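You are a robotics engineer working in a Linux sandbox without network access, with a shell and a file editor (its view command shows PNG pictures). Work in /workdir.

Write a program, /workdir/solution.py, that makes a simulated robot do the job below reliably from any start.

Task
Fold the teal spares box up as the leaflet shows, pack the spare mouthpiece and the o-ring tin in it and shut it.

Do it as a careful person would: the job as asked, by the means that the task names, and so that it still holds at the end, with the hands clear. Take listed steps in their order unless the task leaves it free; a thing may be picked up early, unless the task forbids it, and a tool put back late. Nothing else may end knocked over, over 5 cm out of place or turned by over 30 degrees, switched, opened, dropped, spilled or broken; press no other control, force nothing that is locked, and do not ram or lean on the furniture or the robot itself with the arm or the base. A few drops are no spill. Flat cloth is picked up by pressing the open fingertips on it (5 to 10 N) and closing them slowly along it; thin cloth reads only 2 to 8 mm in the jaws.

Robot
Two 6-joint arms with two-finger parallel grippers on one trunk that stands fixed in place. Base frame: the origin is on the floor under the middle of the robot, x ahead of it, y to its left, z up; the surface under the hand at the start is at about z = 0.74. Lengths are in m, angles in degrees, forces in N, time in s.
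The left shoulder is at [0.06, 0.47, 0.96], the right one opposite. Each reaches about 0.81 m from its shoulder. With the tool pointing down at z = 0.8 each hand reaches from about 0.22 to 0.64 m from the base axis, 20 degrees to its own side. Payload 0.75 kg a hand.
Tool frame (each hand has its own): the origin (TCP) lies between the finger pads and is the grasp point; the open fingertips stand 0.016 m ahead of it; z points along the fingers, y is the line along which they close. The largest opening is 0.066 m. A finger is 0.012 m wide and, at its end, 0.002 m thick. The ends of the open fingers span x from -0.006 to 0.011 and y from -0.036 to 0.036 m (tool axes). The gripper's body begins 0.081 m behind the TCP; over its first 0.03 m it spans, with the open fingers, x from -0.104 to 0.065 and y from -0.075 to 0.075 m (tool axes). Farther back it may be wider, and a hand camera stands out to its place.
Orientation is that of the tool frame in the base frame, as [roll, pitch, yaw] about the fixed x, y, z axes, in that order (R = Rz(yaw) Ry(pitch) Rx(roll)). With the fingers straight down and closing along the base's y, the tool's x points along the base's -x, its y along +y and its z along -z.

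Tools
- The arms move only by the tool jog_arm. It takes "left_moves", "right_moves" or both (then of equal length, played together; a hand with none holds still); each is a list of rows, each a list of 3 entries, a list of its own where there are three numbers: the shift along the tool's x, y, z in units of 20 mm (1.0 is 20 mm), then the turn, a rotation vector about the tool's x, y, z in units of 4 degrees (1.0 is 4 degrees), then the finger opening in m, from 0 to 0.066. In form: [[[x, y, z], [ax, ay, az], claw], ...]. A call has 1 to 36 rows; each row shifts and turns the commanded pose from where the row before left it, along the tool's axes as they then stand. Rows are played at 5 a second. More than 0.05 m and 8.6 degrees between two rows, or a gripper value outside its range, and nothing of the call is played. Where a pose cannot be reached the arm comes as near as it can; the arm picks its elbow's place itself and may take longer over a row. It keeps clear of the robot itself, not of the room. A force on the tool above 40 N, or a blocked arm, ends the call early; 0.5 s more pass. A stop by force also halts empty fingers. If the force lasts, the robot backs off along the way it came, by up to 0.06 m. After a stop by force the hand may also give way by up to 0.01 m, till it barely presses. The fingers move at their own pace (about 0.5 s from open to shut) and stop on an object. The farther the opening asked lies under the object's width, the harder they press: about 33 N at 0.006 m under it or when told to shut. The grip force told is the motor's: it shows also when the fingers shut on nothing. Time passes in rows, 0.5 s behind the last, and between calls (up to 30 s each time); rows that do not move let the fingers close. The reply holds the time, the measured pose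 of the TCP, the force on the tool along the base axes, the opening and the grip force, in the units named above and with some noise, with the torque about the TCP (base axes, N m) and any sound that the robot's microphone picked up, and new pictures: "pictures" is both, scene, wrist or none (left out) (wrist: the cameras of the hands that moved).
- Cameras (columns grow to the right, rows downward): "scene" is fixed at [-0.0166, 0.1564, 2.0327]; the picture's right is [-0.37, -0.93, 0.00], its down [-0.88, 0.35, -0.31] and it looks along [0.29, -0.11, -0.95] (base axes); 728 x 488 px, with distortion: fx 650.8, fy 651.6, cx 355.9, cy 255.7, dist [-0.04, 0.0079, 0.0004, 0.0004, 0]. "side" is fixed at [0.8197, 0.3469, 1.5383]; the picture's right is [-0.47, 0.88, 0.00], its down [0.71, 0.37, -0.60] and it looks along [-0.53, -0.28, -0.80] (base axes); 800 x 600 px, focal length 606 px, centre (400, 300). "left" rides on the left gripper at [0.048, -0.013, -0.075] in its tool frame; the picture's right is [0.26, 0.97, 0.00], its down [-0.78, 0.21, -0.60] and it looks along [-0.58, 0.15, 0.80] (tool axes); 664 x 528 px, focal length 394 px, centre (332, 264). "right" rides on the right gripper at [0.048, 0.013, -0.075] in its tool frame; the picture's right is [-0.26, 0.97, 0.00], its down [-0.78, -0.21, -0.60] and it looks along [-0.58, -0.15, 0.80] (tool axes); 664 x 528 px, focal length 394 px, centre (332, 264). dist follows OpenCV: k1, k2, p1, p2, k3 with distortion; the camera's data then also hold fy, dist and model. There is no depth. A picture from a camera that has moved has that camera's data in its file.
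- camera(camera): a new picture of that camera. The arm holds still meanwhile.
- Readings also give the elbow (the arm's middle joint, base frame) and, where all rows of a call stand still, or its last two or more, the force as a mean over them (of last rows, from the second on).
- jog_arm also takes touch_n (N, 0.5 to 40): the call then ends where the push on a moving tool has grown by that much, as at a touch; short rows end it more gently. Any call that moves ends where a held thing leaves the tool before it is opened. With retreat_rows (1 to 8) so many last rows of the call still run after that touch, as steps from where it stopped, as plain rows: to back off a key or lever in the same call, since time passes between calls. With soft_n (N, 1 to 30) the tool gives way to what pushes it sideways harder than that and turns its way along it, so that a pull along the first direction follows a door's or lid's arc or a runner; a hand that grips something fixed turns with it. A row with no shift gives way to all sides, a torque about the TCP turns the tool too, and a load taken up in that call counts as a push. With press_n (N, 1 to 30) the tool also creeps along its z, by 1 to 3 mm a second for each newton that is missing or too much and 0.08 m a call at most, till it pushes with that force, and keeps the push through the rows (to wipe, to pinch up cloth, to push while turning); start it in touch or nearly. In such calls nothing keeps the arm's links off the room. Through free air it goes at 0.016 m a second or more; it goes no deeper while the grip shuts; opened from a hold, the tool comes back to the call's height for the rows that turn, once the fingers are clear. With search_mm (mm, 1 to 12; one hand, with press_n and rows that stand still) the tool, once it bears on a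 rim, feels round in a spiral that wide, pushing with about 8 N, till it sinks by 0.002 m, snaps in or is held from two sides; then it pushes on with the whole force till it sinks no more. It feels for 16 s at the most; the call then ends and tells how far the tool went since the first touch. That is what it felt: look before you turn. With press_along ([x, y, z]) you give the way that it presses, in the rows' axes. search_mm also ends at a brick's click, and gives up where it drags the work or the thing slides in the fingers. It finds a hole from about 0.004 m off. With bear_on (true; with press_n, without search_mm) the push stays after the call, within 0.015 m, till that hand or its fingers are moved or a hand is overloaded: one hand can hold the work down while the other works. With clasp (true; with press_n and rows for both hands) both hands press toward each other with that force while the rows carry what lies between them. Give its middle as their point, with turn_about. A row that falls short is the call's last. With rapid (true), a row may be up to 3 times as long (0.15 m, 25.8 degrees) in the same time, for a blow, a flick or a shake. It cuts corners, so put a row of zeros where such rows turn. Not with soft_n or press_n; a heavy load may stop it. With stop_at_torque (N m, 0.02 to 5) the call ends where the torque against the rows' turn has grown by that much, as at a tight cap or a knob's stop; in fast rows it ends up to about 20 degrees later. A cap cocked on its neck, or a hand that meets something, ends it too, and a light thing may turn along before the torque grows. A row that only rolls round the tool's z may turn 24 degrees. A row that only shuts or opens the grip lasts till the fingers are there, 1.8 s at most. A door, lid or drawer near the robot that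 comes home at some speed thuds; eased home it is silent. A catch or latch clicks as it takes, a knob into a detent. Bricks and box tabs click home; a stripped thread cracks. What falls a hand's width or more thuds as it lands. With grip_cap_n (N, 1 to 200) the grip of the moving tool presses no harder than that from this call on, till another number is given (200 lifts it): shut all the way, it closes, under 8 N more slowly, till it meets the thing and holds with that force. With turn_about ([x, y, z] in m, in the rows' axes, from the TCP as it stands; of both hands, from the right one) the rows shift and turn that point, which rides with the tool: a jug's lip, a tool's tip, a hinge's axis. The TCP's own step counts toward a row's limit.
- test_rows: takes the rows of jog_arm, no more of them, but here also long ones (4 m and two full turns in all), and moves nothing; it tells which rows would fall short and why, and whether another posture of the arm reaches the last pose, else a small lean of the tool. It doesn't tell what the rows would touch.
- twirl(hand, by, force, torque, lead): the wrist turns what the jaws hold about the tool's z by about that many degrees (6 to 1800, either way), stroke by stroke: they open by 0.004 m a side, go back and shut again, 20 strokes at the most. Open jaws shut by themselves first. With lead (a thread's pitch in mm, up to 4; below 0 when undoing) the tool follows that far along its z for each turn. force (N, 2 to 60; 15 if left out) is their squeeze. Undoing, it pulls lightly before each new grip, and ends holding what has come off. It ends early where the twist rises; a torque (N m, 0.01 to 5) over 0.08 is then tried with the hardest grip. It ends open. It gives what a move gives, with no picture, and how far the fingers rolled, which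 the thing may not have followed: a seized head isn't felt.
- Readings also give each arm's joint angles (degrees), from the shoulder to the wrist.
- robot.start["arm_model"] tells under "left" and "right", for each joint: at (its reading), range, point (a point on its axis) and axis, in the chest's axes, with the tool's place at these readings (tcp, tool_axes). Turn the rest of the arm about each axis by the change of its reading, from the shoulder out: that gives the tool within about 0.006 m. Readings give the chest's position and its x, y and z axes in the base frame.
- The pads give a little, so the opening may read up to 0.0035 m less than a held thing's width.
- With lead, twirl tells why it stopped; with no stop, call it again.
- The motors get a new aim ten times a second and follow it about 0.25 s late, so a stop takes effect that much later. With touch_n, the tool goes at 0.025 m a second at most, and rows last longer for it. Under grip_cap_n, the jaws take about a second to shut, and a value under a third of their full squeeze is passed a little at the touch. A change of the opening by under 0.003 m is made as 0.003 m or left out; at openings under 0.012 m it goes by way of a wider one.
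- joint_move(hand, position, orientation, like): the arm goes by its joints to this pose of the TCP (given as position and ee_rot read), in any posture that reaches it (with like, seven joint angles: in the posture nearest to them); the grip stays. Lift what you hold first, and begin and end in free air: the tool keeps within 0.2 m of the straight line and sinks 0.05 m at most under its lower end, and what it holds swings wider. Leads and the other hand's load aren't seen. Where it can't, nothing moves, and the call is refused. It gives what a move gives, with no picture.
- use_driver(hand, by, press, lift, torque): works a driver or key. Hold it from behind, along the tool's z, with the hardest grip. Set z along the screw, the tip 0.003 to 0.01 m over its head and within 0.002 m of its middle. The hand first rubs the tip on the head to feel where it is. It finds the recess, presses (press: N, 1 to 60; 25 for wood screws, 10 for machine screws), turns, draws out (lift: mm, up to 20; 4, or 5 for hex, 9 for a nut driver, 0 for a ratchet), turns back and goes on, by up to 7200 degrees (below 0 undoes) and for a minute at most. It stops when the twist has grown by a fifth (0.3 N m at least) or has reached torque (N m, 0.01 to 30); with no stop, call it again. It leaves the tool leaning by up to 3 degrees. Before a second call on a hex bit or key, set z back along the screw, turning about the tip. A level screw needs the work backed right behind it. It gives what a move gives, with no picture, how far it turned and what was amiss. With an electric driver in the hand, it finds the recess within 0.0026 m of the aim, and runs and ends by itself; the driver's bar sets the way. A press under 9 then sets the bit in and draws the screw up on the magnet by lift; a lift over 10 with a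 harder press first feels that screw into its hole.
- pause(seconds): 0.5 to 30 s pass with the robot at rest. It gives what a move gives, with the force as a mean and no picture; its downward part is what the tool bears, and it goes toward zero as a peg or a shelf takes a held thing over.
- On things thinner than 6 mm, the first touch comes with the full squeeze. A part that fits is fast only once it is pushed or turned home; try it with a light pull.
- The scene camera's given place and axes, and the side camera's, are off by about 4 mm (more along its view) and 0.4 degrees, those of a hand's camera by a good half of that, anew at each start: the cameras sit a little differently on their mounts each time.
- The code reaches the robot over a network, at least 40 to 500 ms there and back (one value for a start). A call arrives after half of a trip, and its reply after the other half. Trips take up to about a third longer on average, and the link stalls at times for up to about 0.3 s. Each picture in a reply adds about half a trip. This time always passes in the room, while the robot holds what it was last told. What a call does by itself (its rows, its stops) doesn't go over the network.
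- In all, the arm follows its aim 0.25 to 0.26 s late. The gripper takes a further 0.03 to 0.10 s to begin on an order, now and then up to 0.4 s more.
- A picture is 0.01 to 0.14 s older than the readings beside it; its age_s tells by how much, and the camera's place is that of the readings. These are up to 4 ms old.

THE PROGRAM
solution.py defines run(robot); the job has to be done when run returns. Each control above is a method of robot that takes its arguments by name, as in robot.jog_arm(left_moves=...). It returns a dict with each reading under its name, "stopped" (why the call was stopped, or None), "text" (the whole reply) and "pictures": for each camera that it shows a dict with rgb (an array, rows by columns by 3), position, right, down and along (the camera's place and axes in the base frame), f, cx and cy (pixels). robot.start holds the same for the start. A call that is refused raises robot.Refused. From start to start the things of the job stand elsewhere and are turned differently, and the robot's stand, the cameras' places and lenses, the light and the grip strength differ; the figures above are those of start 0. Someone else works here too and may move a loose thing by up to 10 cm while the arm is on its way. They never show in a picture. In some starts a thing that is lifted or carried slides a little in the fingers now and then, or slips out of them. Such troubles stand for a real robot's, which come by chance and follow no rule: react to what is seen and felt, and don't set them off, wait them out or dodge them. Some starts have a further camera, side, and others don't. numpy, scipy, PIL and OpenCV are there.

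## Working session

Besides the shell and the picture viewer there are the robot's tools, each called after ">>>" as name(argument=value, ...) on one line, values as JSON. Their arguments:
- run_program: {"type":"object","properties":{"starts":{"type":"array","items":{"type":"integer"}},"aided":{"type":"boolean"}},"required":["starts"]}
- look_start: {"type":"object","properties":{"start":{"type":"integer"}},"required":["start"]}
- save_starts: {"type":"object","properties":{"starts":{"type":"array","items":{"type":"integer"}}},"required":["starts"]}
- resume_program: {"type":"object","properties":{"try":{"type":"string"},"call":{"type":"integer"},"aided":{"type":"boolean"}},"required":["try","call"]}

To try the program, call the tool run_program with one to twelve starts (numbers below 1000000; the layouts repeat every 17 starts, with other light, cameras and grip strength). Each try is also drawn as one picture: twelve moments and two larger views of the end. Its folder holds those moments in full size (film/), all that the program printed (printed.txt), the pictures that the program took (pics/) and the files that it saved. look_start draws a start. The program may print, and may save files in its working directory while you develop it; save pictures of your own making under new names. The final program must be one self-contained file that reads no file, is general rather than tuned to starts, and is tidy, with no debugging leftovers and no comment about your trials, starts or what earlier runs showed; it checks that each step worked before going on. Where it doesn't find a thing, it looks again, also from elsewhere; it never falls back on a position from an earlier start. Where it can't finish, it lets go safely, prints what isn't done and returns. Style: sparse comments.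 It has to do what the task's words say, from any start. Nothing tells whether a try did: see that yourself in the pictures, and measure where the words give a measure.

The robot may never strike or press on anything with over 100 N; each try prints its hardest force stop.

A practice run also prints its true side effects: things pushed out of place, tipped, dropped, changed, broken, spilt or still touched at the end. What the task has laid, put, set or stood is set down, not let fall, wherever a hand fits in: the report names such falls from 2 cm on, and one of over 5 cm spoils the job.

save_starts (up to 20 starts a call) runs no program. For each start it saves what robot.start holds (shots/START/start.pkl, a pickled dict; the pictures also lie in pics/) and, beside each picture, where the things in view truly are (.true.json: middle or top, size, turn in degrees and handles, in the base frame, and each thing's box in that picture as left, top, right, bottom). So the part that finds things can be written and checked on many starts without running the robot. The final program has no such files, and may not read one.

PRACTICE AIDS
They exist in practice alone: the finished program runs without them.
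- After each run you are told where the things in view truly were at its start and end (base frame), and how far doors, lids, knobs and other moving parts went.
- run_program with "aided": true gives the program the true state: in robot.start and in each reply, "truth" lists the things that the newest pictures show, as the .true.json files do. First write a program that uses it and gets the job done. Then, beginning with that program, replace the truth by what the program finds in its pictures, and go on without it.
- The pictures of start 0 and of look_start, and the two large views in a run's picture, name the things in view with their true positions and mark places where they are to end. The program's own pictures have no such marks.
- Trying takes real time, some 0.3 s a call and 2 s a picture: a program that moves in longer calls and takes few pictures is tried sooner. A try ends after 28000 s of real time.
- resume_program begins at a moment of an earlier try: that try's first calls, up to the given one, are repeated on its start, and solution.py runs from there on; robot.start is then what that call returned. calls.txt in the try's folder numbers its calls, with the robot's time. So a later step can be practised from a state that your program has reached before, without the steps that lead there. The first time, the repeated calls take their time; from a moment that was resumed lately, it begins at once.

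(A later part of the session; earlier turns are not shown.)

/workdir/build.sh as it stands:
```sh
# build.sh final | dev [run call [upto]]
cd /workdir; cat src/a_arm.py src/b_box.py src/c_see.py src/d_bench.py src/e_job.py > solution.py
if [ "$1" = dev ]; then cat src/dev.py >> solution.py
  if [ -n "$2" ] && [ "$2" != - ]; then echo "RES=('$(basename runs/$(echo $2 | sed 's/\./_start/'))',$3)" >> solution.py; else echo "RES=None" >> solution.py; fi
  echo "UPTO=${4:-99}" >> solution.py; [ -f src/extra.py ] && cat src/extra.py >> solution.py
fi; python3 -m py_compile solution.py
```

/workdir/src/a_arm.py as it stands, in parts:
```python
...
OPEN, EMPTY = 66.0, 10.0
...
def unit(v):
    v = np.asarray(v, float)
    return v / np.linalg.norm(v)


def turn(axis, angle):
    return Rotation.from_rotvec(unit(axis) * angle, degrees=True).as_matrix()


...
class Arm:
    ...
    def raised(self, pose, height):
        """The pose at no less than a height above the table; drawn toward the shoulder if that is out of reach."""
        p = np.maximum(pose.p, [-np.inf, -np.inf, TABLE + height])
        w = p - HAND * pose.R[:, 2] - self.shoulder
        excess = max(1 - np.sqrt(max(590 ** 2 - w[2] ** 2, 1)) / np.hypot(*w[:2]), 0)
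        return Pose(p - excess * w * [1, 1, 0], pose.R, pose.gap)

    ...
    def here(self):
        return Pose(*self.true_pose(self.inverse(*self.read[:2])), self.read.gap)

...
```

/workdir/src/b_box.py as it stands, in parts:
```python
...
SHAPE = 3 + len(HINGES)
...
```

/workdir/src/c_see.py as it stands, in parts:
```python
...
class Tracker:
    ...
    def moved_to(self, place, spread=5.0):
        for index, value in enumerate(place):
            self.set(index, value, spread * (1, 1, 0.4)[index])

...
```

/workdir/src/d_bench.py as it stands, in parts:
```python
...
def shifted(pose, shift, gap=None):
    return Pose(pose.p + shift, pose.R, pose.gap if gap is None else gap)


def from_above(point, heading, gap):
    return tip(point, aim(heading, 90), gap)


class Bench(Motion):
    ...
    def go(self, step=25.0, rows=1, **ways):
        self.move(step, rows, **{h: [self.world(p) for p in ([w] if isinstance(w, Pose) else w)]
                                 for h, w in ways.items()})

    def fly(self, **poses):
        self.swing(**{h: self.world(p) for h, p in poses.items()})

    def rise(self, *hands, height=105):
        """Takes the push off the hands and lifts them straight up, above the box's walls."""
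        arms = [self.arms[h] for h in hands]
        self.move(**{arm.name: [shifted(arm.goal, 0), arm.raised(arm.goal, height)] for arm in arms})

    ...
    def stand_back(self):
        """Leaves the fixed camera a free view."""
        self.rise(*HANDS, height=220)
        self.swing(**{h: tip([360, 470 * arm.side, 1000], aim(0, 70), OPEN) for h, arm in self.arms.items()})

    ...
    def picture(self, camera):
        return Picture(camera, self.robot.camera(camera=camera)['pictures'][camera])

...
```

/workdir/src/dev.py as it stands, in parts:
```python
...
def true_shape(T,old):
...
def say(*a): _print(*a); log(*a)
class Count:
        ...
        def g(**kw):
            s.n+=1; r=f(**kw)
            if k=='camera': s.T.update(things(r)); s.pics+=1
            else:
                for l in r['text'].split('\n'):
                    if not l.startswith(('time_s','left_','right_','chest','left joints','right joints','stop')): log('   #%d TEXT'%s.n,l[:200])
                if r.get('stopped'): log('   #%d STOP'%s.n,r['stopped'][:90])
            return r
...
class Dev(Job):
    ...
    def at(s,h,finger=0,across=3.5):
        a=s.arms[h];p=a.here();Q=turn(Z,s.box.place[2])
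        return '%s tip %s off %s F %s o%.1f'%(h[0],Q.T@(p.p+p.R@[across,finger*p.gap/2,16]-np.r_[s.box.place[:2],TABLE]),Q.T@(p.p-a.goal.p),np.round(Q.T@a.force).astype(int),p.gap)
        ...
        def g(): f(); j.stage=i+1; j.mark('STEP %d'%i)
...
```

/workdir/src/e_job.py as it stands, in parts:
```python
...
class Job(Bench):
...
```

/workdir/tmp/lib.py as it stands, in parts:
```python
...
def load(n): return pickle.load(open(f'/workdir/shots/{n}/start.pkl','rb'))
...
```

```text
truly, at the end (base frame, m): teal spares box middle [0.353, -0.009, 0.741], turned -1.0 degrees; spare mouthpiece middle [0.324, -0.006, 0.751], turned 91.0 degrees; teal spares box inside top [0.353, -0.008, 0.742], turned -1.0 degrees; o-ring tin middle [0.386, -0.009, 0.75], turned -63.0 degrees; teal spares box wall top middle [0.352, -0.066, 0.795], turned to 89.1 degrees (shut 90.0, open 0.0); teal spares box front wall middle [0.352, -0.069, 0.768], turned to 89.5 degrees (shut 90.0, open 0.0); teal spares box lid flap middle [0.352, -0.06, 0.772], turned to 87.7 degrees (shut 90.0, open 0.0); teal spares box inner wall middle [0.352, -0.063, 0.768], turned to 90.2 degrees (shut 90.0, open 0.0); teal spares box right front ear middle [0.404, -0.067, 0.768], turned to 89.6 degrees (shut 90.0, open 0.0); teal spares box left front ear middle [0.3, -0.065, 0.768], turned to 89.6 degrees (shut 90.0, open 0.0); teal spares box lid middle [0.353, -0.003, 0.795], turned to 92.1 degrees (shut 90.0, open 0.0); teal spares box right lid wing middle [0.43, -0.008, 0.775], turned to 90.7 degrees (shut 90.0, open 0.0); teal spares box left lid wing middle [0.275, -0.005, 0.775], turned to 89.9 degrees (shut 90.0, open 0.0); teal spares box right side middle [0.434, -0.01, 0.768], turned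 to 89.6 degrees (shut 90.0, open 0.0); teal spares box left side middle [0.272, -0.007, 0.768], turned to 90.0 degrees (shut 90.0, open 0.0); teal spares box back wall middle [0.354, 0.052, 0.768], turned to 87.8 degrees (shut 90.0, open 0.0)
truly, parts that move: teal spares box left lid wing turns from 90 (shut) to 0 (open) degrees: 0 at the start, 0 to 151.6 on the way, 89.9 at the end; teal spares box lid flap turns from 90 (shut) to 0 (open) degrees: -0 at the start, -15.2 to 125 on the way, 87.7 at the end; teal spares box lid turns from 90 (shut) to 0 (open) degrees: -0 at the start, -0.4 to 93 on the way, 92.1 at the end; teal spares box left back ear turns from 90 (shut) to 0 (open) degrees: 0 at the start, -27.7 to 150.4 on the way, 89.5 at the end; teal spares box left front ear turns from 90 (shut) to 0 (open) degrees: -0 at the start, -27.7 to 149.9 on the way, 89.6 at the end; teal spares box back wall turns from 90 (shut) to 0 (open) degrees: -0 at the start, -1.1 to 90.5 on the way, 87.8 at the end; teal spares box right lid wing turns from 90 (shut) to 0 (open) degrees: 0 at the start, 0 to 153 on the way, 90.7 at the end; teal spares box wall top turns from 90 (shut) to 0 (open) degrees: -0 at the start, -0.9 to 100.2 on the way, 89.1 at the end
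set the tin aside: the tin was missed
The box is folded, packed and shut.
retries: ['set the tin aside x2', 'slide the blank into reach x2', 'latch the front wall x2'] calls 487 pics 127 real 1385s cpu 54s 06:34:21

start 5: the program ran to its end; ended at 914 s after 466 calls; force stops 0; side effects: none; picture: runs/059_start5/film.png
truly, at the start (base frame, m): teal spares box middle [0.323, 0.05, 0.741], turned 28.0 degrees; spare mouthpiece middle [0.398, 0.337, 0.749], turned -25.0 degrees; teal spares box inside top [0.322, 0.051, 0.742], turned 28.0 degrees; o-ring tin middle [0.378, -0.184, 0.748], turned -100.0 degrees; teal spares box inner wall middle [0.391, -0.078, 0.741], turned to -0.0 degrees (shut 90.0, open 0.0); teal spares box wall top middle [0.377, -0.053, 0.741], turned to -0.0 degrees (shut 90.0, open 0.0); teal spares box left front ear middle [0.268, -0.077, 0.741], turned to -0.0 degrees (shut 90.0, open 0.0); teal spares box front wall middle [0.364, -0.027, 0.741], turned to -0.0 degrees (shut 90.0, open 0.0); teal spares box left side middle [0.227, -0.001, 0.741], turned to -0.0 degrees (shut 90.0, open 0.0); teal spares box right front ear middle [0.459, 0.024, 0.741], turned to -0.0 degrees (shut 90.0, open 0.0); teal spares box right lid wing middle [0.328, 0.248, 0.741], turned to 0.0 degrees (shut 90.0, open 0.0); teal spares box right back ear middle [0.378, 0.176, 0.741], turned to 0.0 degrees (shut 90.0, open 0.0); teal spares box right side middle [0.418, 0.1, 0.741], turned to -0.0 degrees (shut 90.0, open 0.0); teal spares box left back ear middle [0.187, 0.075, 0.741], turned to 0.0 degrees (shut 90.0, open 0.0); teal spares box back wall middle [0.282, 0.126, 0.741], turned to -0.0 degrees (shut 90.0, open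 0.0); teal spares box lid middle [0.244, 0.2, 0.741], turned to -0.0 degrees (shut 90.0, open 0.0)
truly, at the end (base frame, m): teal spares box middle [0.353, -0.009, 0.741], turned -1.0 degrees; spare mouthpiece middle [0.325, -0.006, 0.751], turned 89.0 degrees; teal spares box inside top [0.353, -0.008, 0.742], turned -1.0 degrees; o-ring tin middle [0.389, -0.005, 0.75], turned -102.0 degrees; teal spares box wall top middle [0.352, -0.067, 0.795], turned to 90.1 degrees (shut 90.0, open 0.0); teal spares box front wall middle [0.352, -0.069, 0.768], turned to 89.5 degrees (shut 90.0, open 0.0); teal spares box inner wall middle [0.352, -0.064, 0.768], turned to 89.1 degrees (shut 90.0, open 0.0); teal spares box lid flap middle [0.352, -0.061, 0.77], turned to 86.6 degrees (shut 90.0, open 0.0); teal spares box right front ear middle [0.404, -0.067, 0.768], turned to 89.6 degrees (shut 90.0, open 0.0); teal spares box left front ear middle [0.3, -0.066, 0.768], turned to 89.6 degrees (shut 90.0, open 0.0); teal spares box lid middle [0.353, -0.004, 0.794], turned to 93.3 degrees (shut 90.0, open 0.0); teal spares box right lid wing middle [0.43, -0.007, 0.774], turned to 90.1 degrees (shut 90.0, open 0.0); teal spares box left lid wing middle [0.275, -0.006, 0.774], turned to 90.2 degrees (shut 90.0, open 0.0); teal spares box right side middle [0.434, -0.01, 0.768], turned to 89.5 degrees (shut 90.0, open 0.0); teal spares box left side middle [0.272, -0.008, 0.768], turned to 89.9 degrees (shut 90.0, open 0.0); teal spares box back wall middle [0.353, 0.051, 0.768], turned to 87.8 degrees (shut 90.0, open 0.0)
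truly, parts that move: teal spares box inner wall turns from 90 (shut) to 0 (open) degrees: -0 at the start, -0 to 107.7 on the way, 89.1 at the end; teal spares box wall top turns from 90 (shut) to 0 (open) degrees: -0 at the start, -0.8 to 101.9 on the way, 90.1 at the end; teal spares box left front ear turns from 90 (shut) to 0 (open) degrees: -0 at the start, -31.3 to 149.6 on the way, 89.6 at the end; teal spares box front wall turns from 90 (shut) to 0 (open) degrees: -0 at the start, -1 to 90.4 on the way, 89.5 at the end; teal spares box left side turns from 90 (shut) to 0 (open) degrees: -0 at the start, -0 to 151 on the way, 89.9 at the end; teal spares box right front ear turns from 90 (shut) to 0 (open) degrees: -0 at the start, -21.4 to 149.5 on the way, 89.6 at the end; teal spares box right lid wing turns from 90 (shut) to 0 (open) degrees: 0 at the start, 0 to 152.2 on the way, 90.1 at the end; teal spares box right back ear turns from 90 (shut) to 0 (open) degrees: 0 at the start, -21.4 to 150.1 on the way, 89.5 at the end
The box is folded, packed and shut.
retries: ['lift a side wall x2', 'latch the front wall x2'] calls 466 pics 121 real 1400s cpu 59s 06:33:32

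start 6: the program ran to its end; ended at 922 s after 489 calls; force stops 0; side effects: none; picture: runs/059_start6/film.png
truly, at the start (base frame, m): teal spares box middle [0.371, -0.112, 0.741], turned 0.0 degrees; spare mouthpiece middle [0.346, 0.234, 0.749], turned -3.0 degrees; teal spares box inside top [0.371, -0.111, 0.742], turned 0.0 degrees; o-ring tin middle [0.37, -0.315, 0.748], turned -90.0 degrees; teal spares box lid middle [0.372, 0.057, 0.741], turned to -0.0 degrees (shut 90.0, open 0.0); teal spares box left lid wing middle [0.275, 0.061, 0.741], turned to 0.0 degrees (shut 90.0, open 0.0); teal spares box back wall middle [0.372, -0.026, 0.741], turned to -0.0 degrees (shut 90.0, open 0.0); teal spares box lid flap middle [0.373, 0.136, 0.741], turned to -0.0 degrees (shut 90.0, open 0.0); teal spares box left back ear middle [0.264, -0.026, 0.741], turned to 0.0 degrees (shut 90.0, open 0.0); teal spares box right lid wing middle [0.47, 0.06, 0.741], turned to 0.0 degrees (shut 90.0, open 0.0); teal spares box right back ear middle [0.48, -0.027, 0.741], turned to 0.0 degrees (shut 90.0, open 0.0); teal spares box left side middle [0.263, -0.112, 0.741], turned to -0.0 degrees (shut 90.0, open 0.0); teal spares box right side middle [0.479, -0.113, 0.741], turned to -0.0 degrees (shut 90.0, open 0.0); teal spares box inner wall middle [0.37, -0.257, 0.741], turned to -0.0 degrees (shut 90.0, open 0.0); teal spares box wall top middle [0.37, -0.228, 0.741], turned to -0.0 degrees (shut 90.0, open 0.0); teal spares box front wall middle [0.371, -0.199, 0.741], turned to -0.0 degrees (shut 90.0, open 0.0)
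truly, at the end (base frame, m): teal spares box middle [0.347, -0.013, 0.741], turned 0.0 degrees; spare mouthpiece middle [0.318, -0.009, 0.751], turned 91.0 degrees; teal spares box inside top [0.347, -0.012, 0.742], turned 0.0 degrees; o-ring tin middle [0.381, -0.01, 0.75], turned -91.0 degrees; teal spares box wall top middle [0.347, -0.071, 0.795], turned to 89.9 degrees (shut 90.0, open 0.0); teal spares box front wall middle [0.347, -0.073, 0.768], turned to 89.5 degrees (shut 90.0, open 0.0); teal spares box inner wall middle [0.347, -0.068, 0.768], turned to 89.3 degrees (shut 90.0, open 0.0); teal spares box lid flap middle [0.347, -0.064, 0.77], turned to 86.5 degrees (shut 90.0, open 0.0); teal spares box right front ear middle [0.398, -0.071, 0.768], turned to 89.6 degrees (shut 90.0, open 0.0); teal spares box left front ear middle [0.295, -0.07, 0.768], turned to 89.6 degrees (shut 90.0, open 0.0); teal spares box lid middle [0.347, -0.008, 0.794], turned to 93.4 degrees (shut 90.0, open 0.0); teal spares box right lid wing middle [0.425, -0.011, 0.774], turned to 89.1 degrees (shut 90.0, open 0.0); teal spares box left lid wing middle [0.27, -0.01, 0.774], turned to 89.9 degrees (shut 90.0, open 0.0); teal spares box right side middle [0.428, -0.014, 0.768], turned to 90.1 degrees (shut 90.0, open 0.0); teal spares box left side middle [0.266, -0.012, 0.768], turned to 90.1 degrees (shut 90.0, open 0.0); teal spares box back wall middle [0.348, 0.048, 0.768], turned to 87.8 degrees (shut 90.0, open 0.0)
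truly, parts that move: teal spares box lid turns from 90 (shut) to 0 (open) degrees: -0 at the start, -0.4 to 93.4 on the way, 93.4 at the end; teal spares box left lid wing turns from 90 (shut) to 0 (open) degrees: 0 at the start, 0 to 152.4 on the way, 89.9 at the end; teal spares box back wall turns from 90 (shut) to 0 (open) degrees: -0 at the start, -1.2 to 90.5 on the way, 87.8 at the end; teal spares box lid flap turns from 90 (shut) to 0 (open) degrees: -0 at the start, -14.3 to 113.9 on the way, 86.5 at the end; teal spares box left back ear turns from 90 (shut) to 0 (open) degrees: 0 at the start, -18.4 to 149.2 on the way, 89.5 at the end; teal spares box right lid wing turns from 90 (shut) to 0 (open) degrees: 0 at the start, -0.1 to 151.1 on the way, 89.1 at the end; teal spares box right back ear turns from 90 (shut) to 0 (open) degrees: 0 at the start, -23.5 to 150.7 on the way, 89.5 at the end; teal spares box left side turns from 90 (shut) to 0 (open) degrees: -0 at the start, -0 to 145.9 on the way, 90.1 at the end
The box is folded, packed and shut.
retries: ['slide the blank into reach x2', 'latch the front wall x2', 'raise the back wall x2'] calls 489 pics 127 real 1458s cpu 60s 06:33:31

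start 7: the program ran to its end; ended at 1099 s after 504 calls; force stops 0; side effects: none; picture: runs/059_start7/film.png
truly, at the start (base frame, m): teal spares box middle [0.384, 0.059, 0.741], turned -34.0 degrees; spare mouthpiece middle [0.39, 0.362, 0.749], turned -5.0 degrees; teal spares box inside top [0.385, 0.06, 0.742], turned -34.0 degrees; o-ring tin middle [0.389, -0.169, 0.748], turned -80.0 degrees; teal spares box wall top middle [0.32, -0.038, 0.741], turned to -0.0 degrees (shut 90.0, open 0.0); teal spares box front wall middle [0.336, -0.013, 0.741], turned to -0.0 degrees (shut 90.0, open 0.0); teal spares box inner wall middle [0.304, -0.062, 0.741], turned to -0.0 degrees (shut 90.0, open 0.0); teal spares box right front ear middle [0.426, -0.073, 0.741], turned to -0.0 degrees (shut 90.0, open 0.0); teal spares box right side middle [0.474, -0.001, 0.741], turned to -0.0 degrees (shut 90.0, open 0.0); teal spares box left front ear middle [0.246, 0.046, 0.741], turned to -0.0 degrees (shut 90.0, open 0.0); teal spares box left side middle [0.294, 0.119, 0.741], turned to -0.0 degrees (shut 90.0, open 0.0); teal spares box left lid wing middle [0.398, 0.257, 0.741], turned to 0.0 degrees (shut 90.0, open 0.0); teal spares box left back ear middle [0.342, 0.19, 0.741], turned to 0.0 degrees (shut 90.0, open 0.0); teal spares box back wall middle [0.432, 0.131, 0.741], turned to -0.0 degrees (shut 90.0, open 0.0); teal spares box right back ear middle [0.521, 0.071, 0.741], turned to 0.0 degrees (shut 90.0, open 0.0); teal spares box lid middle [0.478, 0.2, 0.741], turned to -0.0 degrees (shut 90.0, open 0.0)
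truly, at the end (base frame, m): teal spares box middle [0.352, -0.011, 0.741], turned -1.0 degrees; teal spares box inside top [0.352, -0.01, 0.742], turned -1.0 degrees; o-ring tin middle [0.385, -0.011, 0.75], turned -80.0 degrees; teal spares box wall top middle [0.351, -0.069, 0.795], turned to 91.2 degrees (shut 90.0, open 0.0); teal spares box front wall middle [0.351, -0.071, 0.768], turned to 89.5 degrees (shut 90.0, open 0.0); teal spares box inner wall middle [0.351, -0.066, 0.768], turned to 88.0 degrees (shut 90.0, open 0.0); teal spares box lid flap middle [0.351, -0.062, 0.769], turned to 86.3 degrees (shut 90.0, open 0.0); teal spares box right front ear middle [0.403, -0.069, 0.768], turned to 89.6 degrees (shut 90.0, open 0.0); teal spares box left front ear middle [0.299, -0.068, 0.768], turned to 89.6 degrees (shut 90.0, open 0.0); teal spares box lid middle [0.352, -0.006, 0.794], turned to 93.6 degrees (shut 90.0, open 0.0); teal spares box right lid wing middle [0.429, -0.009, 0.774], turned to 90.2 degrees (shut 90.0, open 0.0); teal spares box left lid wing middle [0.274, -0.007, 0.774], turned to 90.3 degrees (shut 90.0, open 0.0); teal spares box right side middle [0.433, -0.012, 0.768], turned to 90.0 degrees (shut 90.0, open 0.0); teal spares box left side middle [0.271, -0.01, 0.768], turned to 90.1 degrees (shut 90.0, open 0.0); teal spares box back wall middle [0.352, 0.05, 0.768], turned to 87.8 degrees (shut 90.0, open 0.0); teal spares box right back ear middle [0.405, 0.046, 0.768], turned to 89.5 degrees (shut 90.0, open 0.0)
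truly, parts that move: teal spares box wall top turns from 90 (shut) to 0 (open) degrees: -0 at the start, -0.8 to 102 on the way, 91.2 at the end; teal spares box front wall turns from 90 (shut) to 0 (open) degrees: -0 at the start, -1.2 to 90.5 on the way, 89.5 at the end; teal spares box inner wall turns from 90 (shut) to 0 (open) degrees: -0 at the start, -0 to 106.3 on the way, 88 at the end; teal spares box right front ear turns from 90 (shut) to 0 (open) degrees: -0 at the start, -19.7 to 149.7 on the way, 89.6 at the end; teal spares box right side turns from 90 (shut) to 0 (open) degrees: -0 at the start, -0 to 146.4 on the way, 90 at the end; teal spares box left front ear turns from 90 (shut) to 0 (open) degrees: -0 at the start, -25.3 to 150.2 on the way, 89.6 at the end; teal spares box left side turns from 90 (shut) to 0 (open) degrees: -0 at the start, -0 to 148.2 on the way, 90.1 at the end; teal spares box left lid wing turns from 90 (shut) to 0 (open) degrees: 0 at the start, 0 to 152.2 on the way, 90.3 at the end
The box is folded, packed and shut.
retries: ['slide the blank into reach x2', 'lift a side wall x2', 'slide the blank into reach x3', 'latch the front wall x2'] calls 504 pics 133 real 1562s cpu 65s 06:33:58

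start 8: the program ran to its end; ended at 1083 s after 550 calls; force stops 2, the hardest at 40 N; side effects: none; picture: runs/059_start8/film.png
truly, at the start (base frame, m): teal spares box middle [0.478, -0.002, 0.741], turned -10.0 degrees; spare mouthpiece middle [0.455, 0.326, 0.749], turned 5.0 degrees; teal spares box inside top [0.478, 0.0, 0.742], turned -10.0 degrees; o-ring tin middle [0.46, -0.217, 0.748], turned -93.0 degrees; teal spares box left back ear middle [0.387, 0.102, 0.741], turned to 0.0 degrees (shut 90.0, open 0.0); teal spares box left lid wing middle [0.412, 0.185, 0.741], turned to 0.0 degrees (shut 90.0, open 0.0); teal spares box left side middle [0.371, 0.017, 0.741], turned to -0.0 degrees (shut 90.0, open 0.0); teal spares box left front ear middle [0.357, -0.068, 0.741], turned to -0.0 degrees (shut 90.0, open 0.0); teal spares box inner wall middle [0.453, -0.145, 0.741], turned to -0.0 degrees (shut 90.0, open 0.0); teal spares box wall top middle [0.458, -0.116, 0.741], turned to -0.0 degrees (shut 90.0, open 0.0); teal spares box back wall middle [0.493, 0.084, 0.741], turned to -0.0 degrees (shut 90.0, open 0.0); teal spares box lid middle [0.507, 0.166, 0.741], turned to -0.0 degrees (shut 90.0, open 0.0); teal spares box front wall middle [0.463, -0.087, 0.741], turned to -0.0 degrees (shut 90.0, open 0.0); teal spares box lid flap middle [0.521, 0.243, 0.741], turned to -0.0 degrees (shut 90.0, open 0.0); teal spares box right front ear middle [0.569, -0.105, 0.741], turned to -0.0 degrees (shut 90.0, open 0.0); teal spares box right lid wing middle [0.604, 0.152, 0.741], turned to 0.0 degrees (shut 90.0, open 0.0)
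truly, at the end (base frame, m): teal spares box middle [0.351, 0.001, 0.741], turned 2.0 degrees; spare mouthpiece middle [0.455, 0.326, 0.749], turned 5.0 degrees; teal spares box inside top [0.351, 0.003, 0.742], turned 2.0 degrees; o-ring tin middle [0.329, -0.277, 0.748], turned -94.0 degrees; teal spares box wall top middle [0.355, -0.107, 0.758], turned to 156.1 degrees (shut 90.0, open 0.0); teal spares box front wall middle [0.354, -0.084, 0.749], turned to 18.1 degrees (shut 90.0, open 0.0); teal spares box inner wall middle [0.354, -0.079, 0.751], turned to 22.0 degrees (shut 90.0, open 0.0); teal spares box right front ear middle [0.413, -0.047, 0.774], turned to 103.5 degrees (shut 90.0, open 0.0); teal spares box left front ear middle [0.293, -0.05, 0.774], turned to 105.5 degrees (shut 90.0, open 0.0); teal spares box lid middle [0.346, 0.171, 0.741], turned to 0.0 degrees (shut 90.0, open 0.0); teal spares box left back ear middle [0.29, 0.06, 0.774], turned to 84.2 degrees (shut 90.0, open 0.0); teal spares box right back ear middle [0.409, 0.062, 0.774], turned to 87.8 degrees (shut 90.0, open 0.0); teal spares box lid flap middle [0.343, 0.25, 0.741], turned to 0.2 degrees (shut 90.0, open 0.0); teal spares box back wall middle [0.349, 0.088, 0.741], turned to -0.0 degrees (shut 90.0, open 0.0); teal spares box right lid wing middle [0.443, 0.177, 0.741], turned to 0.3 degrees (shut 90.0, open 0.0); teal spares box left lid wing middle [0.248, 0.171, 0.741], turned to 0.3 degrees (shut 90.0, open 0.0)
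truly, parts that move: teal spares box left back ear turns from 90 (shut) to 0 (open) degrees: 0 at the start, -24.7 to 150.2 on the way, 84.2 at the end; teal spares box left lid wing turns from 90 (shut) to 0 (open) degrees: 0 at the start, 0 to 0.4 on the way, 0.3 at the end; teal spares box left side turns from 90 (shut) to 0 (open) degrees: -0 at the start, -0 to 148 on the way, 76.7 at the end; teal spares box left front ear turns from 90 (shut) to 0 (open) degrees: -0 at the start, -24.8 to 172 on the way, 105.5 at the end; teal spares box inner wall turns from 90 (shut) to 0 (open) degrees: -0 at the start, -46.1 to 24.3 on the way, 22 at the end; teal spares box wall top turns from 90 (shut) to 0 (open) degrees: -0 at the start, -0.7 to 156.2 on the way, 156.1 at the end; teal spares box back wall turns from 90 (shut) to 0 (open) degrees: -0 at the start, -6.1 to 0.4 on the way, -0 at the end; teal spares box lid turns from 90 (shut) to 0 (open) degrees: -0 at the start, -0.3 to 4.2 on the way, 0 at the end
latch the front wall: stopped in row 3 (right hand): the force on the tool passed its limit at 40 N (the readings are from after the stop); the commanded pose is now the measured one
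latch the front wall: stopped in row 18 (right hand): the force on the tool passed its limit at 40 N (the readings are from after the stop); the commanded pose is now the measured one
latch the front wall: the box was not recognised
Stopped: could not latch the front wall. Not done: latch the front wall; fold the back wall, wings and flap; pack the mouthpiece; pack the tin; shut the lid.
retries: ['slide the blank into reach x2', 'slide the blank into reach x3', 'slide the blank into reach x3', 'latch the front wall x8'] calls 550 pics 127 real 1477s cpu 94s 06:33:58

start 15: the program ran to its end; ended at 944 s after 489 calls; force stops 0; side effects: none; picture: runs/059_start15/film.png
truly, at the start (base frame, m): teal spares box middle [0.435, -0.048, 0.741], turned 20.0 degrees; spare mouthpiece middle [0.43, 0.289, 0.749], turned -27.0 degrees; teal spares box inside top [0.435, -0.047, 0.742], turned 20.0 degrees; o-ring tin middle [0.47, -0.265, 0.748], turned -90.0 degrees; teal spares box left front ear middle [0.364, -0.167, 0.741], turned to -0.0 degrees (shut 90.0, open 0.0); teal spares box wall top middle [0.475, -0.157, 0.741], turned to -0.0 degrees (shut 90.0, open 0.0); teal spares box left side middle [0.334, -0.086, 0.741], turned to -0.0 degrees (shut 90.0, open 0.0); teal spares box inner wall middle [0.485, -0.184, 0.741], turned to -0.0 degrees (shut 90.0, open 0.0); teal spares box front wall middle [0.465, -0.13, 0.741], turned to -0.0 degrees (shut 90.0, open 0.0); teal spares box left back ear middle [0.304, -0.005, 0.741], turned to 0.0 degrees (shut 90.0, open 0.0); teal spares box left lid wing middle [0.284, 0.08, 0.741], turned to 0.0 degrees (shut 90.0, open 0.0); teal spares box right front ear middle [0.566, -0.092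, 0.741], turned to -0.0 degrees (shut 90.0, open 0.0); teal spares box lid middle [0.376, 0.111, 0.741], turned to -0.0 degrees (shut 90.0, open 0.0); teal spares box back wall middle [0.405, 0.033, 0.741], turned to -0.0 degrees (shut 90.0, open 0.0); teal spares box lid flap middle [0.349, 0.185, 0.741], turned to -0.0 degrees (shut 90.0, open 0.0); teal spares box right side middle [0.536, -0.011, 0.741], turned to -0.0 degrees (shut 90.0, open 0.0)
truly, at the end (base frame, m): teal spares box middle [0.346, -0.013, 0.741], turned -1.0 degrees; spare mouthpiece middle [0.316, -0.009, 0.751], turned 90.0 degrees; teal spares box inside top [0.346, -0.012, 0.742], turned -1.0 degrees; o-ring tin middle [0.377, -0.011, 0.75], turned -92.0 degrees; teal spares box wall top middle [0.345, -0.071, 0.795], turned to 90.1 degrees (shut 90.0, open 0.0); teal spares box front wall middle [0.345, -0.073, 0.768], turned to 89.5 degrees (shut 90.0, open 0.0); teal spares box lid flap middle [0.345, -0.065, 0.771], turned to 87.0 degrees (shut 90.0, open 0.0); teal spares box inner wall middle [0.345, -0.068, 0.768], turned to 89.2 degrees (shut 90.0, open 0.0); teal spares box right front ear middle [0.397, -0.071, 0.768], turned to 89.6 degrees (shut 90.0, open 0.0); teal spares box left front ear middle [0.293, -0.07, 0.768], turned to 89.6 degrees (shut 90.0, open 0.0); teal spares box lid middle [0.346, -0.008, 0.794], turned to 92.8 degrees (shut 90.0, open 0.0); teal spares box right lid wing middle [0.424, -0.012, 0.774], turned to 89.3 degrees (shut 90.0, open 0.0); teal spares box left lid wing middle [0.268, -0.01, 0.774], turned to 89.9 degrees (shut 90.0, open 0.0); teal spares box right side middle [0.427, -0.014, 0.768], turned to 89.5 degrees (shut 90.0, open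 0.0); teal spares box left side middle [0.265, -0.012, 0.768], turned to 89.5 degrees (shut 90.0, open 0.0); teal spares box back wall middle [0.347, 0.047, 0.768], turned to 87.8 degrees (shut 90.0, open 0.0)
truly, parts that move: teal spares box left front ear turns from 90 (shut) to 0 (open) degrees: -0 at the start, -25.1 to 150.1 on the way, 89.6 at the end; teal spares box wall top turns from 90 (shut) to 0 (open) degrees: -0 at the start, -0.8 to 98.7 on the way, 90.1 at the end; teal spares box left side turns from 90 (shut) to 0 (open) degrees: -0 at the start, -0 to 148.1 on the way, 89.5 at the end; teal spares box inner wall turns from 90 (shut) to 0 (open) degrees: -0 at the start, -0 to 104.7 on the way, 89.2 at the end; teal spares box front wall turns from 90 (shut) to 0 (open) degrees: -0 at the start, -1.7 to 90.5 on the way, 89.5 at the end; teal spares box left back ear turns from 90 (shut) to 0 (open) degrees: 0 at the start, -25 to 149.9 on the way, 89.5 at the end; teal spares box left lid wing turns from 90 (shut) to 0 (open) degrees: 0 at the start, 0 to 152.9 on the way, 89.9 at the end; teal spares box right front ear turns from 90 (shut) to 0 (open) degrees: -0 at the start, -19.1 to 149.9 on the way, 89.6 at the end
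The box is folded, packed and shut.
retries: ['slide the blank into reach x2', 'latch the front wall x2', 'raise the back wall x2'] calls 489 pics 127 real 1381s cpu 55s 06:33:55

start 16: the program ran to its end; ended at 1068 s after 569 calls; force stops 0; side effects: none; picture: runs/059_start16/film.png
truly, at the start (base frame, m): teal spares box middle [0.336, -0.025, 0.741], turned -3.0 degrees; spare mouthpiece middle [0.355, 0.3, 0.749], turned 17.0 degrees; teal spares box inside top [0.336, -0.024, 0.742], turned -3.0 degrees; o-ring tin middle [0.282, -0.252, 0.748], turned -129.0 degrees; teal spares box lid middle [0.345, 0.145, 0.741], turned to -0.0 degrees (shut 90.0, open 0.0); teal spares box right lid wing middle [0.443, 0.143, 0.741], turned to 0.0 degrees (shut 90.0, open 0.0); teal spares box lid flap middle [0.349, 0.223, 0.741], turned to -0.0 degrees (shut 90.0, open 0.0); teal spares box back wall middle [0.341, 0.062, 0.741], turned to -0.0 degrees (shut 90.0, open 0.0); teal spares box right back ear middle [0.448, 0.055, 0.741], turned to 0.0 degrees (shut 90.0, open 0.0); teal spares box left lid wing middle [0.248, 0.153, 0.741], turned to 0.0 degrees (shut 90.0, open 0.0); teal spares box left back ear middle [0.233, 0.067, 0.741], turned to 0.0 degrees (shut 90.0, open 0.0); spares box leaflet middle [0.64, 0.107, 0.873], turned -98.0 degrees; teal spares box right side middle [0.444, -0.03, 0.741], turned to -0.0 degrees (shut 90.0, open 0.0); teal spares box left side middle [0.228, -0.019, 0.741], turned to -0.0 degrees (shut 90.0, open 0.0); teal spares box inner wall middle [0.328, -0.17, 0.741], turned to -0.0 degrees (shut 90.0, open 0.0); teal spares box wall top middle [0.33, -0.141, 0.741], turned to -0.0 degrees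 (shut 90.0, open 0.0)
truly, at the end (base frame, m): teal spares box middle [0.347, -0.01, 0.741], turned -1.0 degrees; spare mouthpiece middle [0.288, -0.006, 0.763], turned 89.0 degrees; teal spares box inside top [0.347, -0.009, 0.742], turned -1.0 degrees; o-ring tin middle [0.332, -0.278, 0.748], turned -128.0 degrees; teal spares box wall top middle [0.347, -0.068, 0.795], turned to 91.4 degrees (shut 90.0, open 0.0); teal spares box left front ear middle [0.295, -0.067, 0.768], turned to 89.6 degrees (shut 90.0, open 0.0); teal spares box inner wall middle [0.347, -0.065, 0.768], turned to 87.9 degrees (shut 90.0, open 0.0); teal spares box front wall middle [0.347, -0.07, 0.768], turned to 89.5 degrees (shut 90.0, open 0.0); teal spares box left side middle [0.266, -0.009, 0.768], turned to 90.0 degrees (shut 90.0, open 0.0); teal spares box right front ear middle [0.398, -0.068, 0.768], turned to 89.6 degrees (shut 90.0, open 0.0); teal spares box left back ear middle [0.296, 0.048, 0.768], turned to 89.1 degrees (shut 90.0, open 0.0); teal spares box lid flap middle [0.35, 0.174, 0.862], turned to 57.7 degrees (shut 90.0, open 0.0); teal spares box left lid wing middle [0.272, 0.128, 0.817], turned to 90.2 degrees (shut 90.0, open 0.0); teal spares box right side middle [0.428, -0.011, 0.768], turned to 89.8 degrees (shut 90.0, open 0.0); teal spares box right back ear middle [0.401, 0.047, 0.768], turned to 89.0 degrees (shut 90.0, open 0.0); teal spares box back wall middle [0.349, 0.074, 0.751], turned to 21.6 degrees (shut 90.0, open 0.0)
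truly, parts that move: teal spares box lid turns from 90 (shut) to 0 (open) degrees: -0 at the start, -0.4 to 48.1 on the way, 23.4 at the end; teal spares box right lid wing turns from 90 (shut) to 0 (open) degrees: 0 at the start, 0 to 151.2 on the way, 89.7 at the end; teal spares box lid flap turns from 90 (shut) to 0 (open) degrees: -0 at the start, -19.2 to 100.6 on the way, 57.7 at the end; teal spares box back wall turns from 90 (shut) to 0 (open) degrees: -0 at the start, -4.3 to 90.5 on the way, 21.6 at the end; teal spares box right back ear turns from 90 (shut) to 0 (open) degrees: 0 at the start, -21.9 to 150.2 on the way, 89 at the end; teal spares box left lid wing turns from 90 (shut) to 0 (open) degrees: 0 at the start, 0 to 151.9 on the way, 90.2 at the end; teal spares box left back ear turns from 90 (shut) to 0 (open) degrees: 0 at the start, -27.4 to 150.3 on the way, 89.1 at the end; teal spares box right side turns from 90 (shut) to 0 (open) degrees: -0 at the start, -0 to 147.1 on the way, 89.8 at the end
pack the mouthpiece: the mouthpiece slipped from the fingers
pack the mouthpiece: out of reach
pack the mouthpiece: out of reach
pack the mouthpiece: out of reach
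Stopped: out of reach. Not done: pack the mouthpiece; pack the tin; shut the lid.
The hands could not be taken clear: out of reach.
retries: ['lift a side wall x2', 'latch the front wall x2', 'pack the mouthpiece x4'] calls 569 pics 138 real 1558s cpu 63s 06:33:32
```

```bash
cd /workdir; mkdir -p old/src_059; cp src/*.py old/src_059/; grep -v spot runs/059_start8/log.txt | sed -n '/STEP 2/,$p' | cut -c1-170 | head -52; echo; sed -n '/STEP 5/,$p' runs/059_start16/log.txt | cut -c1-230 | head -30
```

```text
MARK STEP 2 158
#162 stage s [385 -13 22.9] e(-4.1 -1.9 0.1) n1 108/3
#171 > lrs [366 -7 13.7] e(-5.9 -1.5 -0.1) S-80(+2) F--11 n1 501/12
#175 stage s [366 -7 13.7] e(-5.7 -1.8 -0.1) S-80(+2) n1 164/5
#184 > lrs [360 -10 7.6] e(-6.5 -1.8 -0.3) n1 468/19
#188 stage s [360 -10 7.6] e(-6.5 -2.0 -0.3) S-80(+2) n1 153/7
#197 > lrs [354 -7 2.1] e(-6.8 -1.7 -0.3) n1 427/35
MARK slide the blank into reach 197
#201 fold r [354 -7 2.1] e(-6.4 -1.5 -0.3) n1 126/1
#214 > lrs [355 -6 2.6] e(-6.4 -2.1 -0.2) F+89 n7 401/57
MARK fold an ear 214
#219 fold r [355 -6 2.6] e(-6.1 -2.4 -0.4) n3 42/19
#232 > lrs [359 -5 3.8] e(-6.0 -2.2 -0.1) S-88 F-86 n7 460/70
MARK fold an ear 232
#236 fold l [359 -5 3.8] e(-6.2 -2.3 -0.4) W-2 n1 76/2
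#249 > lrs [359 -5 3.8] e(-5.6 -1.9 -0.1) S+88 B+88(+2) W-0(+2) n7 466/73
MARK fold an ear 249
#254 fold l [359 -5 3.9] e(-5.6 -2.5 -0.2) n1 60/3
#267 > lrs [358 -5 3.9] e(-5.3 -1.8 -0.0) B-87 n7 478/67
MARK fold an ear 267
MARK STEP 3 267
#273 lift_edge r [358 -5 4.0] e(-4.8 -1.9 -0.3) n3 36/15
#289 > rs [360 -5 4.9] e(-6.4 -1.5 -0.4) WT7~6 IW6(+2)~5 n6 168/38
MARK lift the front wall 289
#293 roll s [360 -5 4.9] e(-5.9 -2.1 -0.3) WT7(-1)~6 IW6(+2)~5 n1 167/32
   #309 STOP stopped in row 3 (right hand): the force on the tool passed its limit at 40 N (the reading
#309 FAILED latch the front wall stopped in row 3 (right hand): the force on the tool passed its limit at 40 N (the readings are from after the stop); the commanded pose 
#321 > lrs [355 5 5.1] e(-4.9 -3.7 -0.1) FW75(-1) WT83(-66)~4 IW-18(+98)~7 S+73 F+104(-17) B+87(-6) S-89 F-104(-18) n32 428/118
#325 roll s [355 5 5.1] e(-5.0 -2.3 -0.0) WT83(-67)~4 IW-18(+97)~7 S+69(+4) F+104(-17) B+87(-6) S-71(+18) F-104(-18) n1 136/3
   #331 STOP stopped in row 18 (right hand): the force on the tool passed its limit at 40 N (the readin
#331 FAILED latch the front wall stopped in row 18 (right hand): the force on the tool passed its limit at 40 N (the readings are from after the stop); the commanded pose
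#343 > lrs [355 18 4.8] e(-5.0 -3.8 -0.0) WT74(-63)~3 IW-3(+92)~4 BW-0(+3) LID0(-3) S+78 F+104(-17) B+85 S-81 F-104(-18) B-84 n4 470/73
#347 stage s [355 18 4.9] e(-5.0 -2.5 -0.1) WT74(-63)~3 IW-3(+92)~4 BW-0(+3) LID0(-3) F+104(-17) S-79(+2) F-104(-18) n1 109/10
#356 > lrs [364 17 4.2] e(-5.4 -3.4 -0.1) FW62(+11) WT81(-71)~3 IW-3(+64)~3 BW0(+3) LID-0(-4) F+103(-16) F-103(-17) n11 424/94
#360 stage s [364 17 4.2] e(-5.0 -3.1 0.0) FW62(+11) WT81(-71)~3 IW-3(+64)~3 BW0(+3) LID-0(-4) F+103(-16) F-103(-17) n3 121/31
#369 > lrs [360 35 2.9] e(-4.0 -4.8 0.2) FW32(+3) WT82(-70)~3 IW-3(+67)~3 BW0(+4) LID-0(-4) F+102(-15) B+88 F-102(-16) n7 482/168
#373 stage s [360 35 2.9] e(-3.8 -4.6 0.3) FW32(+3) WT82(-70)~3 IW-3(+67)~3 BW0(+4) LID-0(-5) F+102(-15) F-102(-16) n1 132/12
#382 > lrs [353 -7 1.3] e(-5.0 -1.1 0.3) FW17(+27) WT71(-62) IW-6(+72) LID0(-5) FL0(+3) S+82 F+102(-15) B+88(+2) S-80 F-102(-16)~3 n7 438/171
MARK slide the blank into reach 382
#386 FAIL roll s [353 -7 1.3] e(-4.9 -1.1 0.3) FW17(+27) WT71(-62) IW-6(+72) LID0(-5) FL3 S+78(+3) F+102(-15)~3 B+88(+2) S-79(+2) F-102(-16)~3 n6 155/97
#386 FAILED latch the front wall the box was not recognised
#398 > lrs [353 -7 1.3] e(-4.5 -4.4 0.3) WT71(-53)~5 IW-6(+55)~5 BW-0(+3) LID0(-4) FL0(+2) F+102(-13)~3 n20 465/52
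#402 roll s [353 -7 1.3] e(-4.2 -4.2 0.4) WT71(-53)~5 IW-6(+54)~5 BW-0(+3) LID0(-4) FL2 F+102(-13)~3 n3 120/21
#427 > lrs [353 -5 1.8] e(-4.1 -4.8 0.2) WT156(-87)~4 IW22(+42)~4 BW-0(+3) LID0(-4) FL0(+1) F-105 n4 473/32
#431 roll s [353 -5 1.8] e(-4.2 -4.8 0.1) WT156(-84)~3 IW22(+39)~3 BW-0(+4) LID0(-4) S+76(+1) S-77 n1 202/10
#456 > lrs [352 -3 1.9] e(-4.1 -4.8 0.1) WT156(-84)~3 IW22(+39)~3 BW-0(+3) LID-0(-5) n4 476/37
#460 roll s [352 -3 1.9] e(-4.0 -4.7 0.1) WT156(-83) IW22(+39)~3 BW-0(+4) LID-0(-5) n1 203/10
#485 > lrs [352 -1 1.8] e(-4.0 -4.6 0.2) FW18(-3) WT156(-80)~3 IW22(+37)~4 BW0(+4) LID-0(-5) n4 509/37
#489 roll s [352 -1 1.9] e(-4.0 -4.2 0.2) FW18(-3) WT156(-79)~3 IW22(+36)~3 BW0(+4) LID-0(-5) n1 200/9
#514 > lrs [351 0 1.9] e(-3.5 -4.5 0.2) FW18(-4) WT156(-78) IW22(+36)~3 BW0(+4) LID-0(-5) n4 503/37
#518 roll s [351 0 1.9] e(-3.6 -4.2 0.2) FW18(-4) WT156(-78) IW22(+36)~3 BW0(+4) LID-0(-5) n1 198/10
#543 > lrs [351 1 1.9] e(-3.5 -4.4 0.2) FW18(-3) WT156(-77) IW22(+37) BW-0(+4) LID0(-5) n4 510/34

MARK STEP 5 413
#417 put_in lr [348 -10 -0.7] e(-2.3 -1.1 -0.1) IW88(+2) W-90(+2) n1 450/60
#420 spot mouthpiece left [351.6 300.8 106. ] e[-3.4  0.8 -1. ] 
#422 spot mouthpiece left [352.  300.9 106. ] e[-3.   0.9 -1. ] 
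   #428 TEXT heard: thud
   #428 STOP stopped in row 5 (left hand): the held thing left the tool; the commanded pose is now the 
#429 FAILED pack the mouthpiece the mouthpiece slipped from the fingers
#441 > lrs [347 -10 -0.8] e(-2.1 -1.6 -0.0) IW88(+2) LID23(+2) W-90(+2) n1 579/95
#445 put_in lr [347 -10 -0.8] e(-2.3 -1.6 -0.1) IW88(+2) W-90(+2) n1 421/77
#448 spot mouthpiece left None  MISSED [0.288, -0.006, 0.763]
#451 spot mouthpiece scene None  MISSED [0.288, -0.006, 0.763]
#455 spot mouthpiece left None  MISSED [0.288, -0.006, 0.763]
#459 spot mouthpiece left None  MISSED [0.288, -0.006, 0.763]
#463 spot mouthpiece left [287.9 -13.8  -2. ] e[  -0.1   -7.8 -181. ] 
   #465 TEXT right hand out of reach, approached as far as the arm can: row 31 (row 31: the arm would meet the other arm; short by 0.01 m and 3.0 degrees)
#465 FAILED pack the mouthpiece out of reach
#476 > lrs [347 -10 -0.8] e(-2.3 -1.8 -0.1) IW88(+2) LID23(+2) W-90(+2) n1 586/87
#480 put_in lr [347 -10 -0.8] e(-2.3 -1.7 -0.1) IW88(+2) LID23(+2) W-90(+2) n1 435/70
#483 spot mouthpiece scene None  MISSED [0.288, -0.006, 0.763]
#487 spot mouthpiece left None  MISSED [0.288, -0.006, 0.763]
#491 spot mouthpiece left None  MISSED [0.288, -0.006, 0.763]
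#495 spot mouthpiece left [287.9 -13.7  -2. ] e[  -0.1   -7.7 -181. ] 
   #497 TEXT right hand out of reach, approached as far as the arm can: row 30 (row 30: the arm would meet the other arm; short by 0.005 m and 1.0 degrees)
#497 FAILED pack the mouthpiece out of reach
   #502 TEXT right hand out of reach, approached as far as the arm can: row 1 (row 1: the arm would meet the other arm; short by 0.033 m and 2.0 degrees)
   #507 TEXT right hand out of reach, approached as far as the arm can: row 1 (row 1: the arm would meet the other arm; short by 0.027 m and 1.0 degrees)
#518 > lrs [347 -10 -0.8] e(-2.2 -1.9 -0.0) IW88(+2) LID23(+2) W-90(+2) n1 592/82
#522 put_in lr [347 -10 -0.8] e(-2.5 -1.6 -0.1) IW88(+2) LID23(+2) n1 445/68
#525 spot mouthpiece scene None  MISSED [0.288, -0.006, 0.763]
#529 spot mouthpiece left None  MISSED [0.288, -0.006, 0.763]
```

```bash
cd /workdir; sed -n '289,312p' runs/059_start8/calls.txt | tr '\n' ';'; ls runs/059_start8/film | head -20; sed -n '1,/STEP 2/p' runs/059_start8/log.txt | grep -v spot | cut -c1-130 | tail -22; ls runs/059_start8; python3 - <<'E'
import pickle,numpy as np
np.set_printoptions(precision=1,suppress=True,linewidth=200)
import sys; sys.path.insert(0,'/workdir')
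for s in (8,0,3):
    sn=pickle.load(open('/workdir/runs/059_start%d/snaps.pkl'%s,'rb'))
    k=[k for k in sn if 240<k<300][-1]; print(s,k,[ (h,a['error'],a['sag']) for h,a in sn[k]['arms'].items()][1])
E
```

```text
289 577.1 s camera;290 580.2 s jog_arm;291 582.9 s jog_arm;292 583.9 s jog_arm;293 584.1 s camera;294 585.8 s jog_arm;295 587.4 s jog_arm;296 588.5 s jog_arm;297 592.8 s jog_arm;298 593.8 s jog_arm;299 594.9 s jog_arm;300 597.6 s jog_arm;301 598.8 s jog_arm;302 603.3 s jog_arm;303 610.0 s pause;304 612.8 s jog_arm;305 614.1 s jog_arm;306 615.3 s jog_arm;307 616.6 s jog_arm;308 617.9 s jog_arm;309 619.0 s jog_arm;310 620.0 s jog_arm;311 621.4 s jog_arm;312 622.7 s jog_arm;00_0s.png
01_80s.png
02_156s.png
03_324s.png
04_479s.png
05_566s.png
06_704s.png
07_756s.png
08_839s.png
09_907s.png
10_966s.png
11_1083s.png
#80 survey l [385 -13 23.4] e(-4.1 -2.3 -0.1) n1 63/0
#82 survey l [385 -13 23.4] e(-4.7 -2.3 0.0) n1 95/1
#84 survey l [385 -13 23.4] e(-4.8 -1.9 -0.1) n1 92/1
#86 survey l [385 -13 23.4] e(-4.2 -1.6 -0.1) n1 124/1
#90 survey r [385 -13 23.4] e(-4.3 -1.7 -0.2) n1 157/3
#92 survey r [385 -13 23.4] e(-4.2 -1.5 -0.2) n1 58/10
#94 survey r [385 -13 23.4] e(-4.0 -1.5 -0.3) n1 124/23
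#96 survey r [385 -13 23.4] e(-3.5 -2.1 -0.3) n1 125/0
#98 survey r [385 -13 23.4] e(-4.0 -1.9 -0.3) n1 157/3
#104 lift_edge l [385 -13 23.3] e(-4.6 -1.9 -0.0) n1 78/5
#114 > ls [385 -13 23.2] e(-4.4 -2.3 0.0) S+4 n2 245/10
MARK lift a side wall 114
#118 fold l [385 -13 23.2] e(-4.5 -2.4 0.0) n1 78/8
#129 > lrs [385 -13 23.3] e(-4.7 -1.7 -0.0) S+86 n4 451/9
MARK fold a side wall 129
#133 lift_edge r [385 -13 23.3] e(-4.3 -1.8 -0.1) n3 79/33
#143 > rs [385 -13 23.1] e(-4.3 -2.1 -0.0) S-11 n2 216/42
MARK lift a side wall 143
#147 fold r [385 -13 23.1] e(-4.3 -2.1 -0.1) n3 72/34
#158 > lrs [385 -13 22.9] e(-4.4 -1.6 0.1) S-88 F--9 B--9 n4 420/13
MARK fold a side wall 158
MARK STEP 2 158
calls.txt
film
film.png
log.txt
looks.pkl
pics
printed.txt
snaps.pkl
solution.py
8 289 ('right', array([-0.3, -0.4, -0.2,  1.6,  2.1,  1.2,  2.1,  1. , -0.9,  0.8, -3.2, -4.2]), array([-0.1,  1.7, -0.6, -0.5,  0.7,  0.3]))
0 295 ('right', array([ 0.7, -0.1,  0.1, -2.2,  1.1, -2.4,  0.6, -0.4,  0.3, -0.5,  2.8, -1. ]), array([ 0.2,  1.6,  0.2, -0.1,  0. ,  0.1]))
3 282 ('right', array([ 0.4, -0.3,  0.1, -0.7,  0.1, -1.4,  0.6,  1.1,  0.2, -2.3, -2.6, -2.1]), array([ 0. ,  1.1,  0.7,  0.1, -0.1, -0.4]))
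```

```bash
cd /workdir; cat > src/extra.py <<'E'
def tr(s,h):
    s.robot.T={}; s.picture(h); s.picture('scene'); T=s.robot.T; t=true_shape(T,s.box.x[:SHAPE]); o={}
    for k,n in(('mouthpiece','spare mouthpiece'),('tin','o-ring tin')):
        if n in T: o[k]=np.r_[turn(Z,-t[2])[:2,:2]@(1000*np.array(T[n]['centre'][:2])-t[:2]),1000*T[n]['foot_top_z'][1]-740,T[n]['yaw']]
    return t[:3],o
def experiment(s):
    s.stand_back(); hand='right'; arm=s.arms[hand]
    s.fly(right=arm.raised(from_above([0,0,130],0,OPEN),-999)) if 0 else s.fly(right=from_above([-20,-20,130],0,OPEN))
    for item,target in [('tin',(60,-15)),('tin',(30,3)),('mouthpiece',(-30,-30)),('mouthpiece',(-30,3)),('mouthpiece',(-62,3)),('mouthpiece',(-30,3))]:
        b,o=tr(s,hand); say('box',b,o); s.box.moved_to(b); p=o[item][:2]
        s.go(right=from_above([*p,70],0,0))
        for w in range(52,10,-2):
            s.go(right=from_above([*p,w],0,0))
            if arm.here().p[2]-arm.goal.p[2]>2: break
        d=np.r_[np.subtract(target,p),0]; g=from_above([*p,w],0,0)
        s.go(4,right=[g._replace(push=2*unit(d)),shifted(g,d)._replace(push=2*unit(d))]); say(item,target,'w',w,s.at(hand))
        s.go(right=[shifted(g,d),shifted(g,d+15*Z)]); s.fly(right=from_above([-20,-20,130],0,OPEN)) if s.rise(hand) is None else 0
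    say('box',*tr(s,hand))
Job.steps=lambda s:[('x',0)]*8+[('x',lambda:experiment(s))]
E
sh build.sh dev 053.1 445
```

```text
(no output)
```

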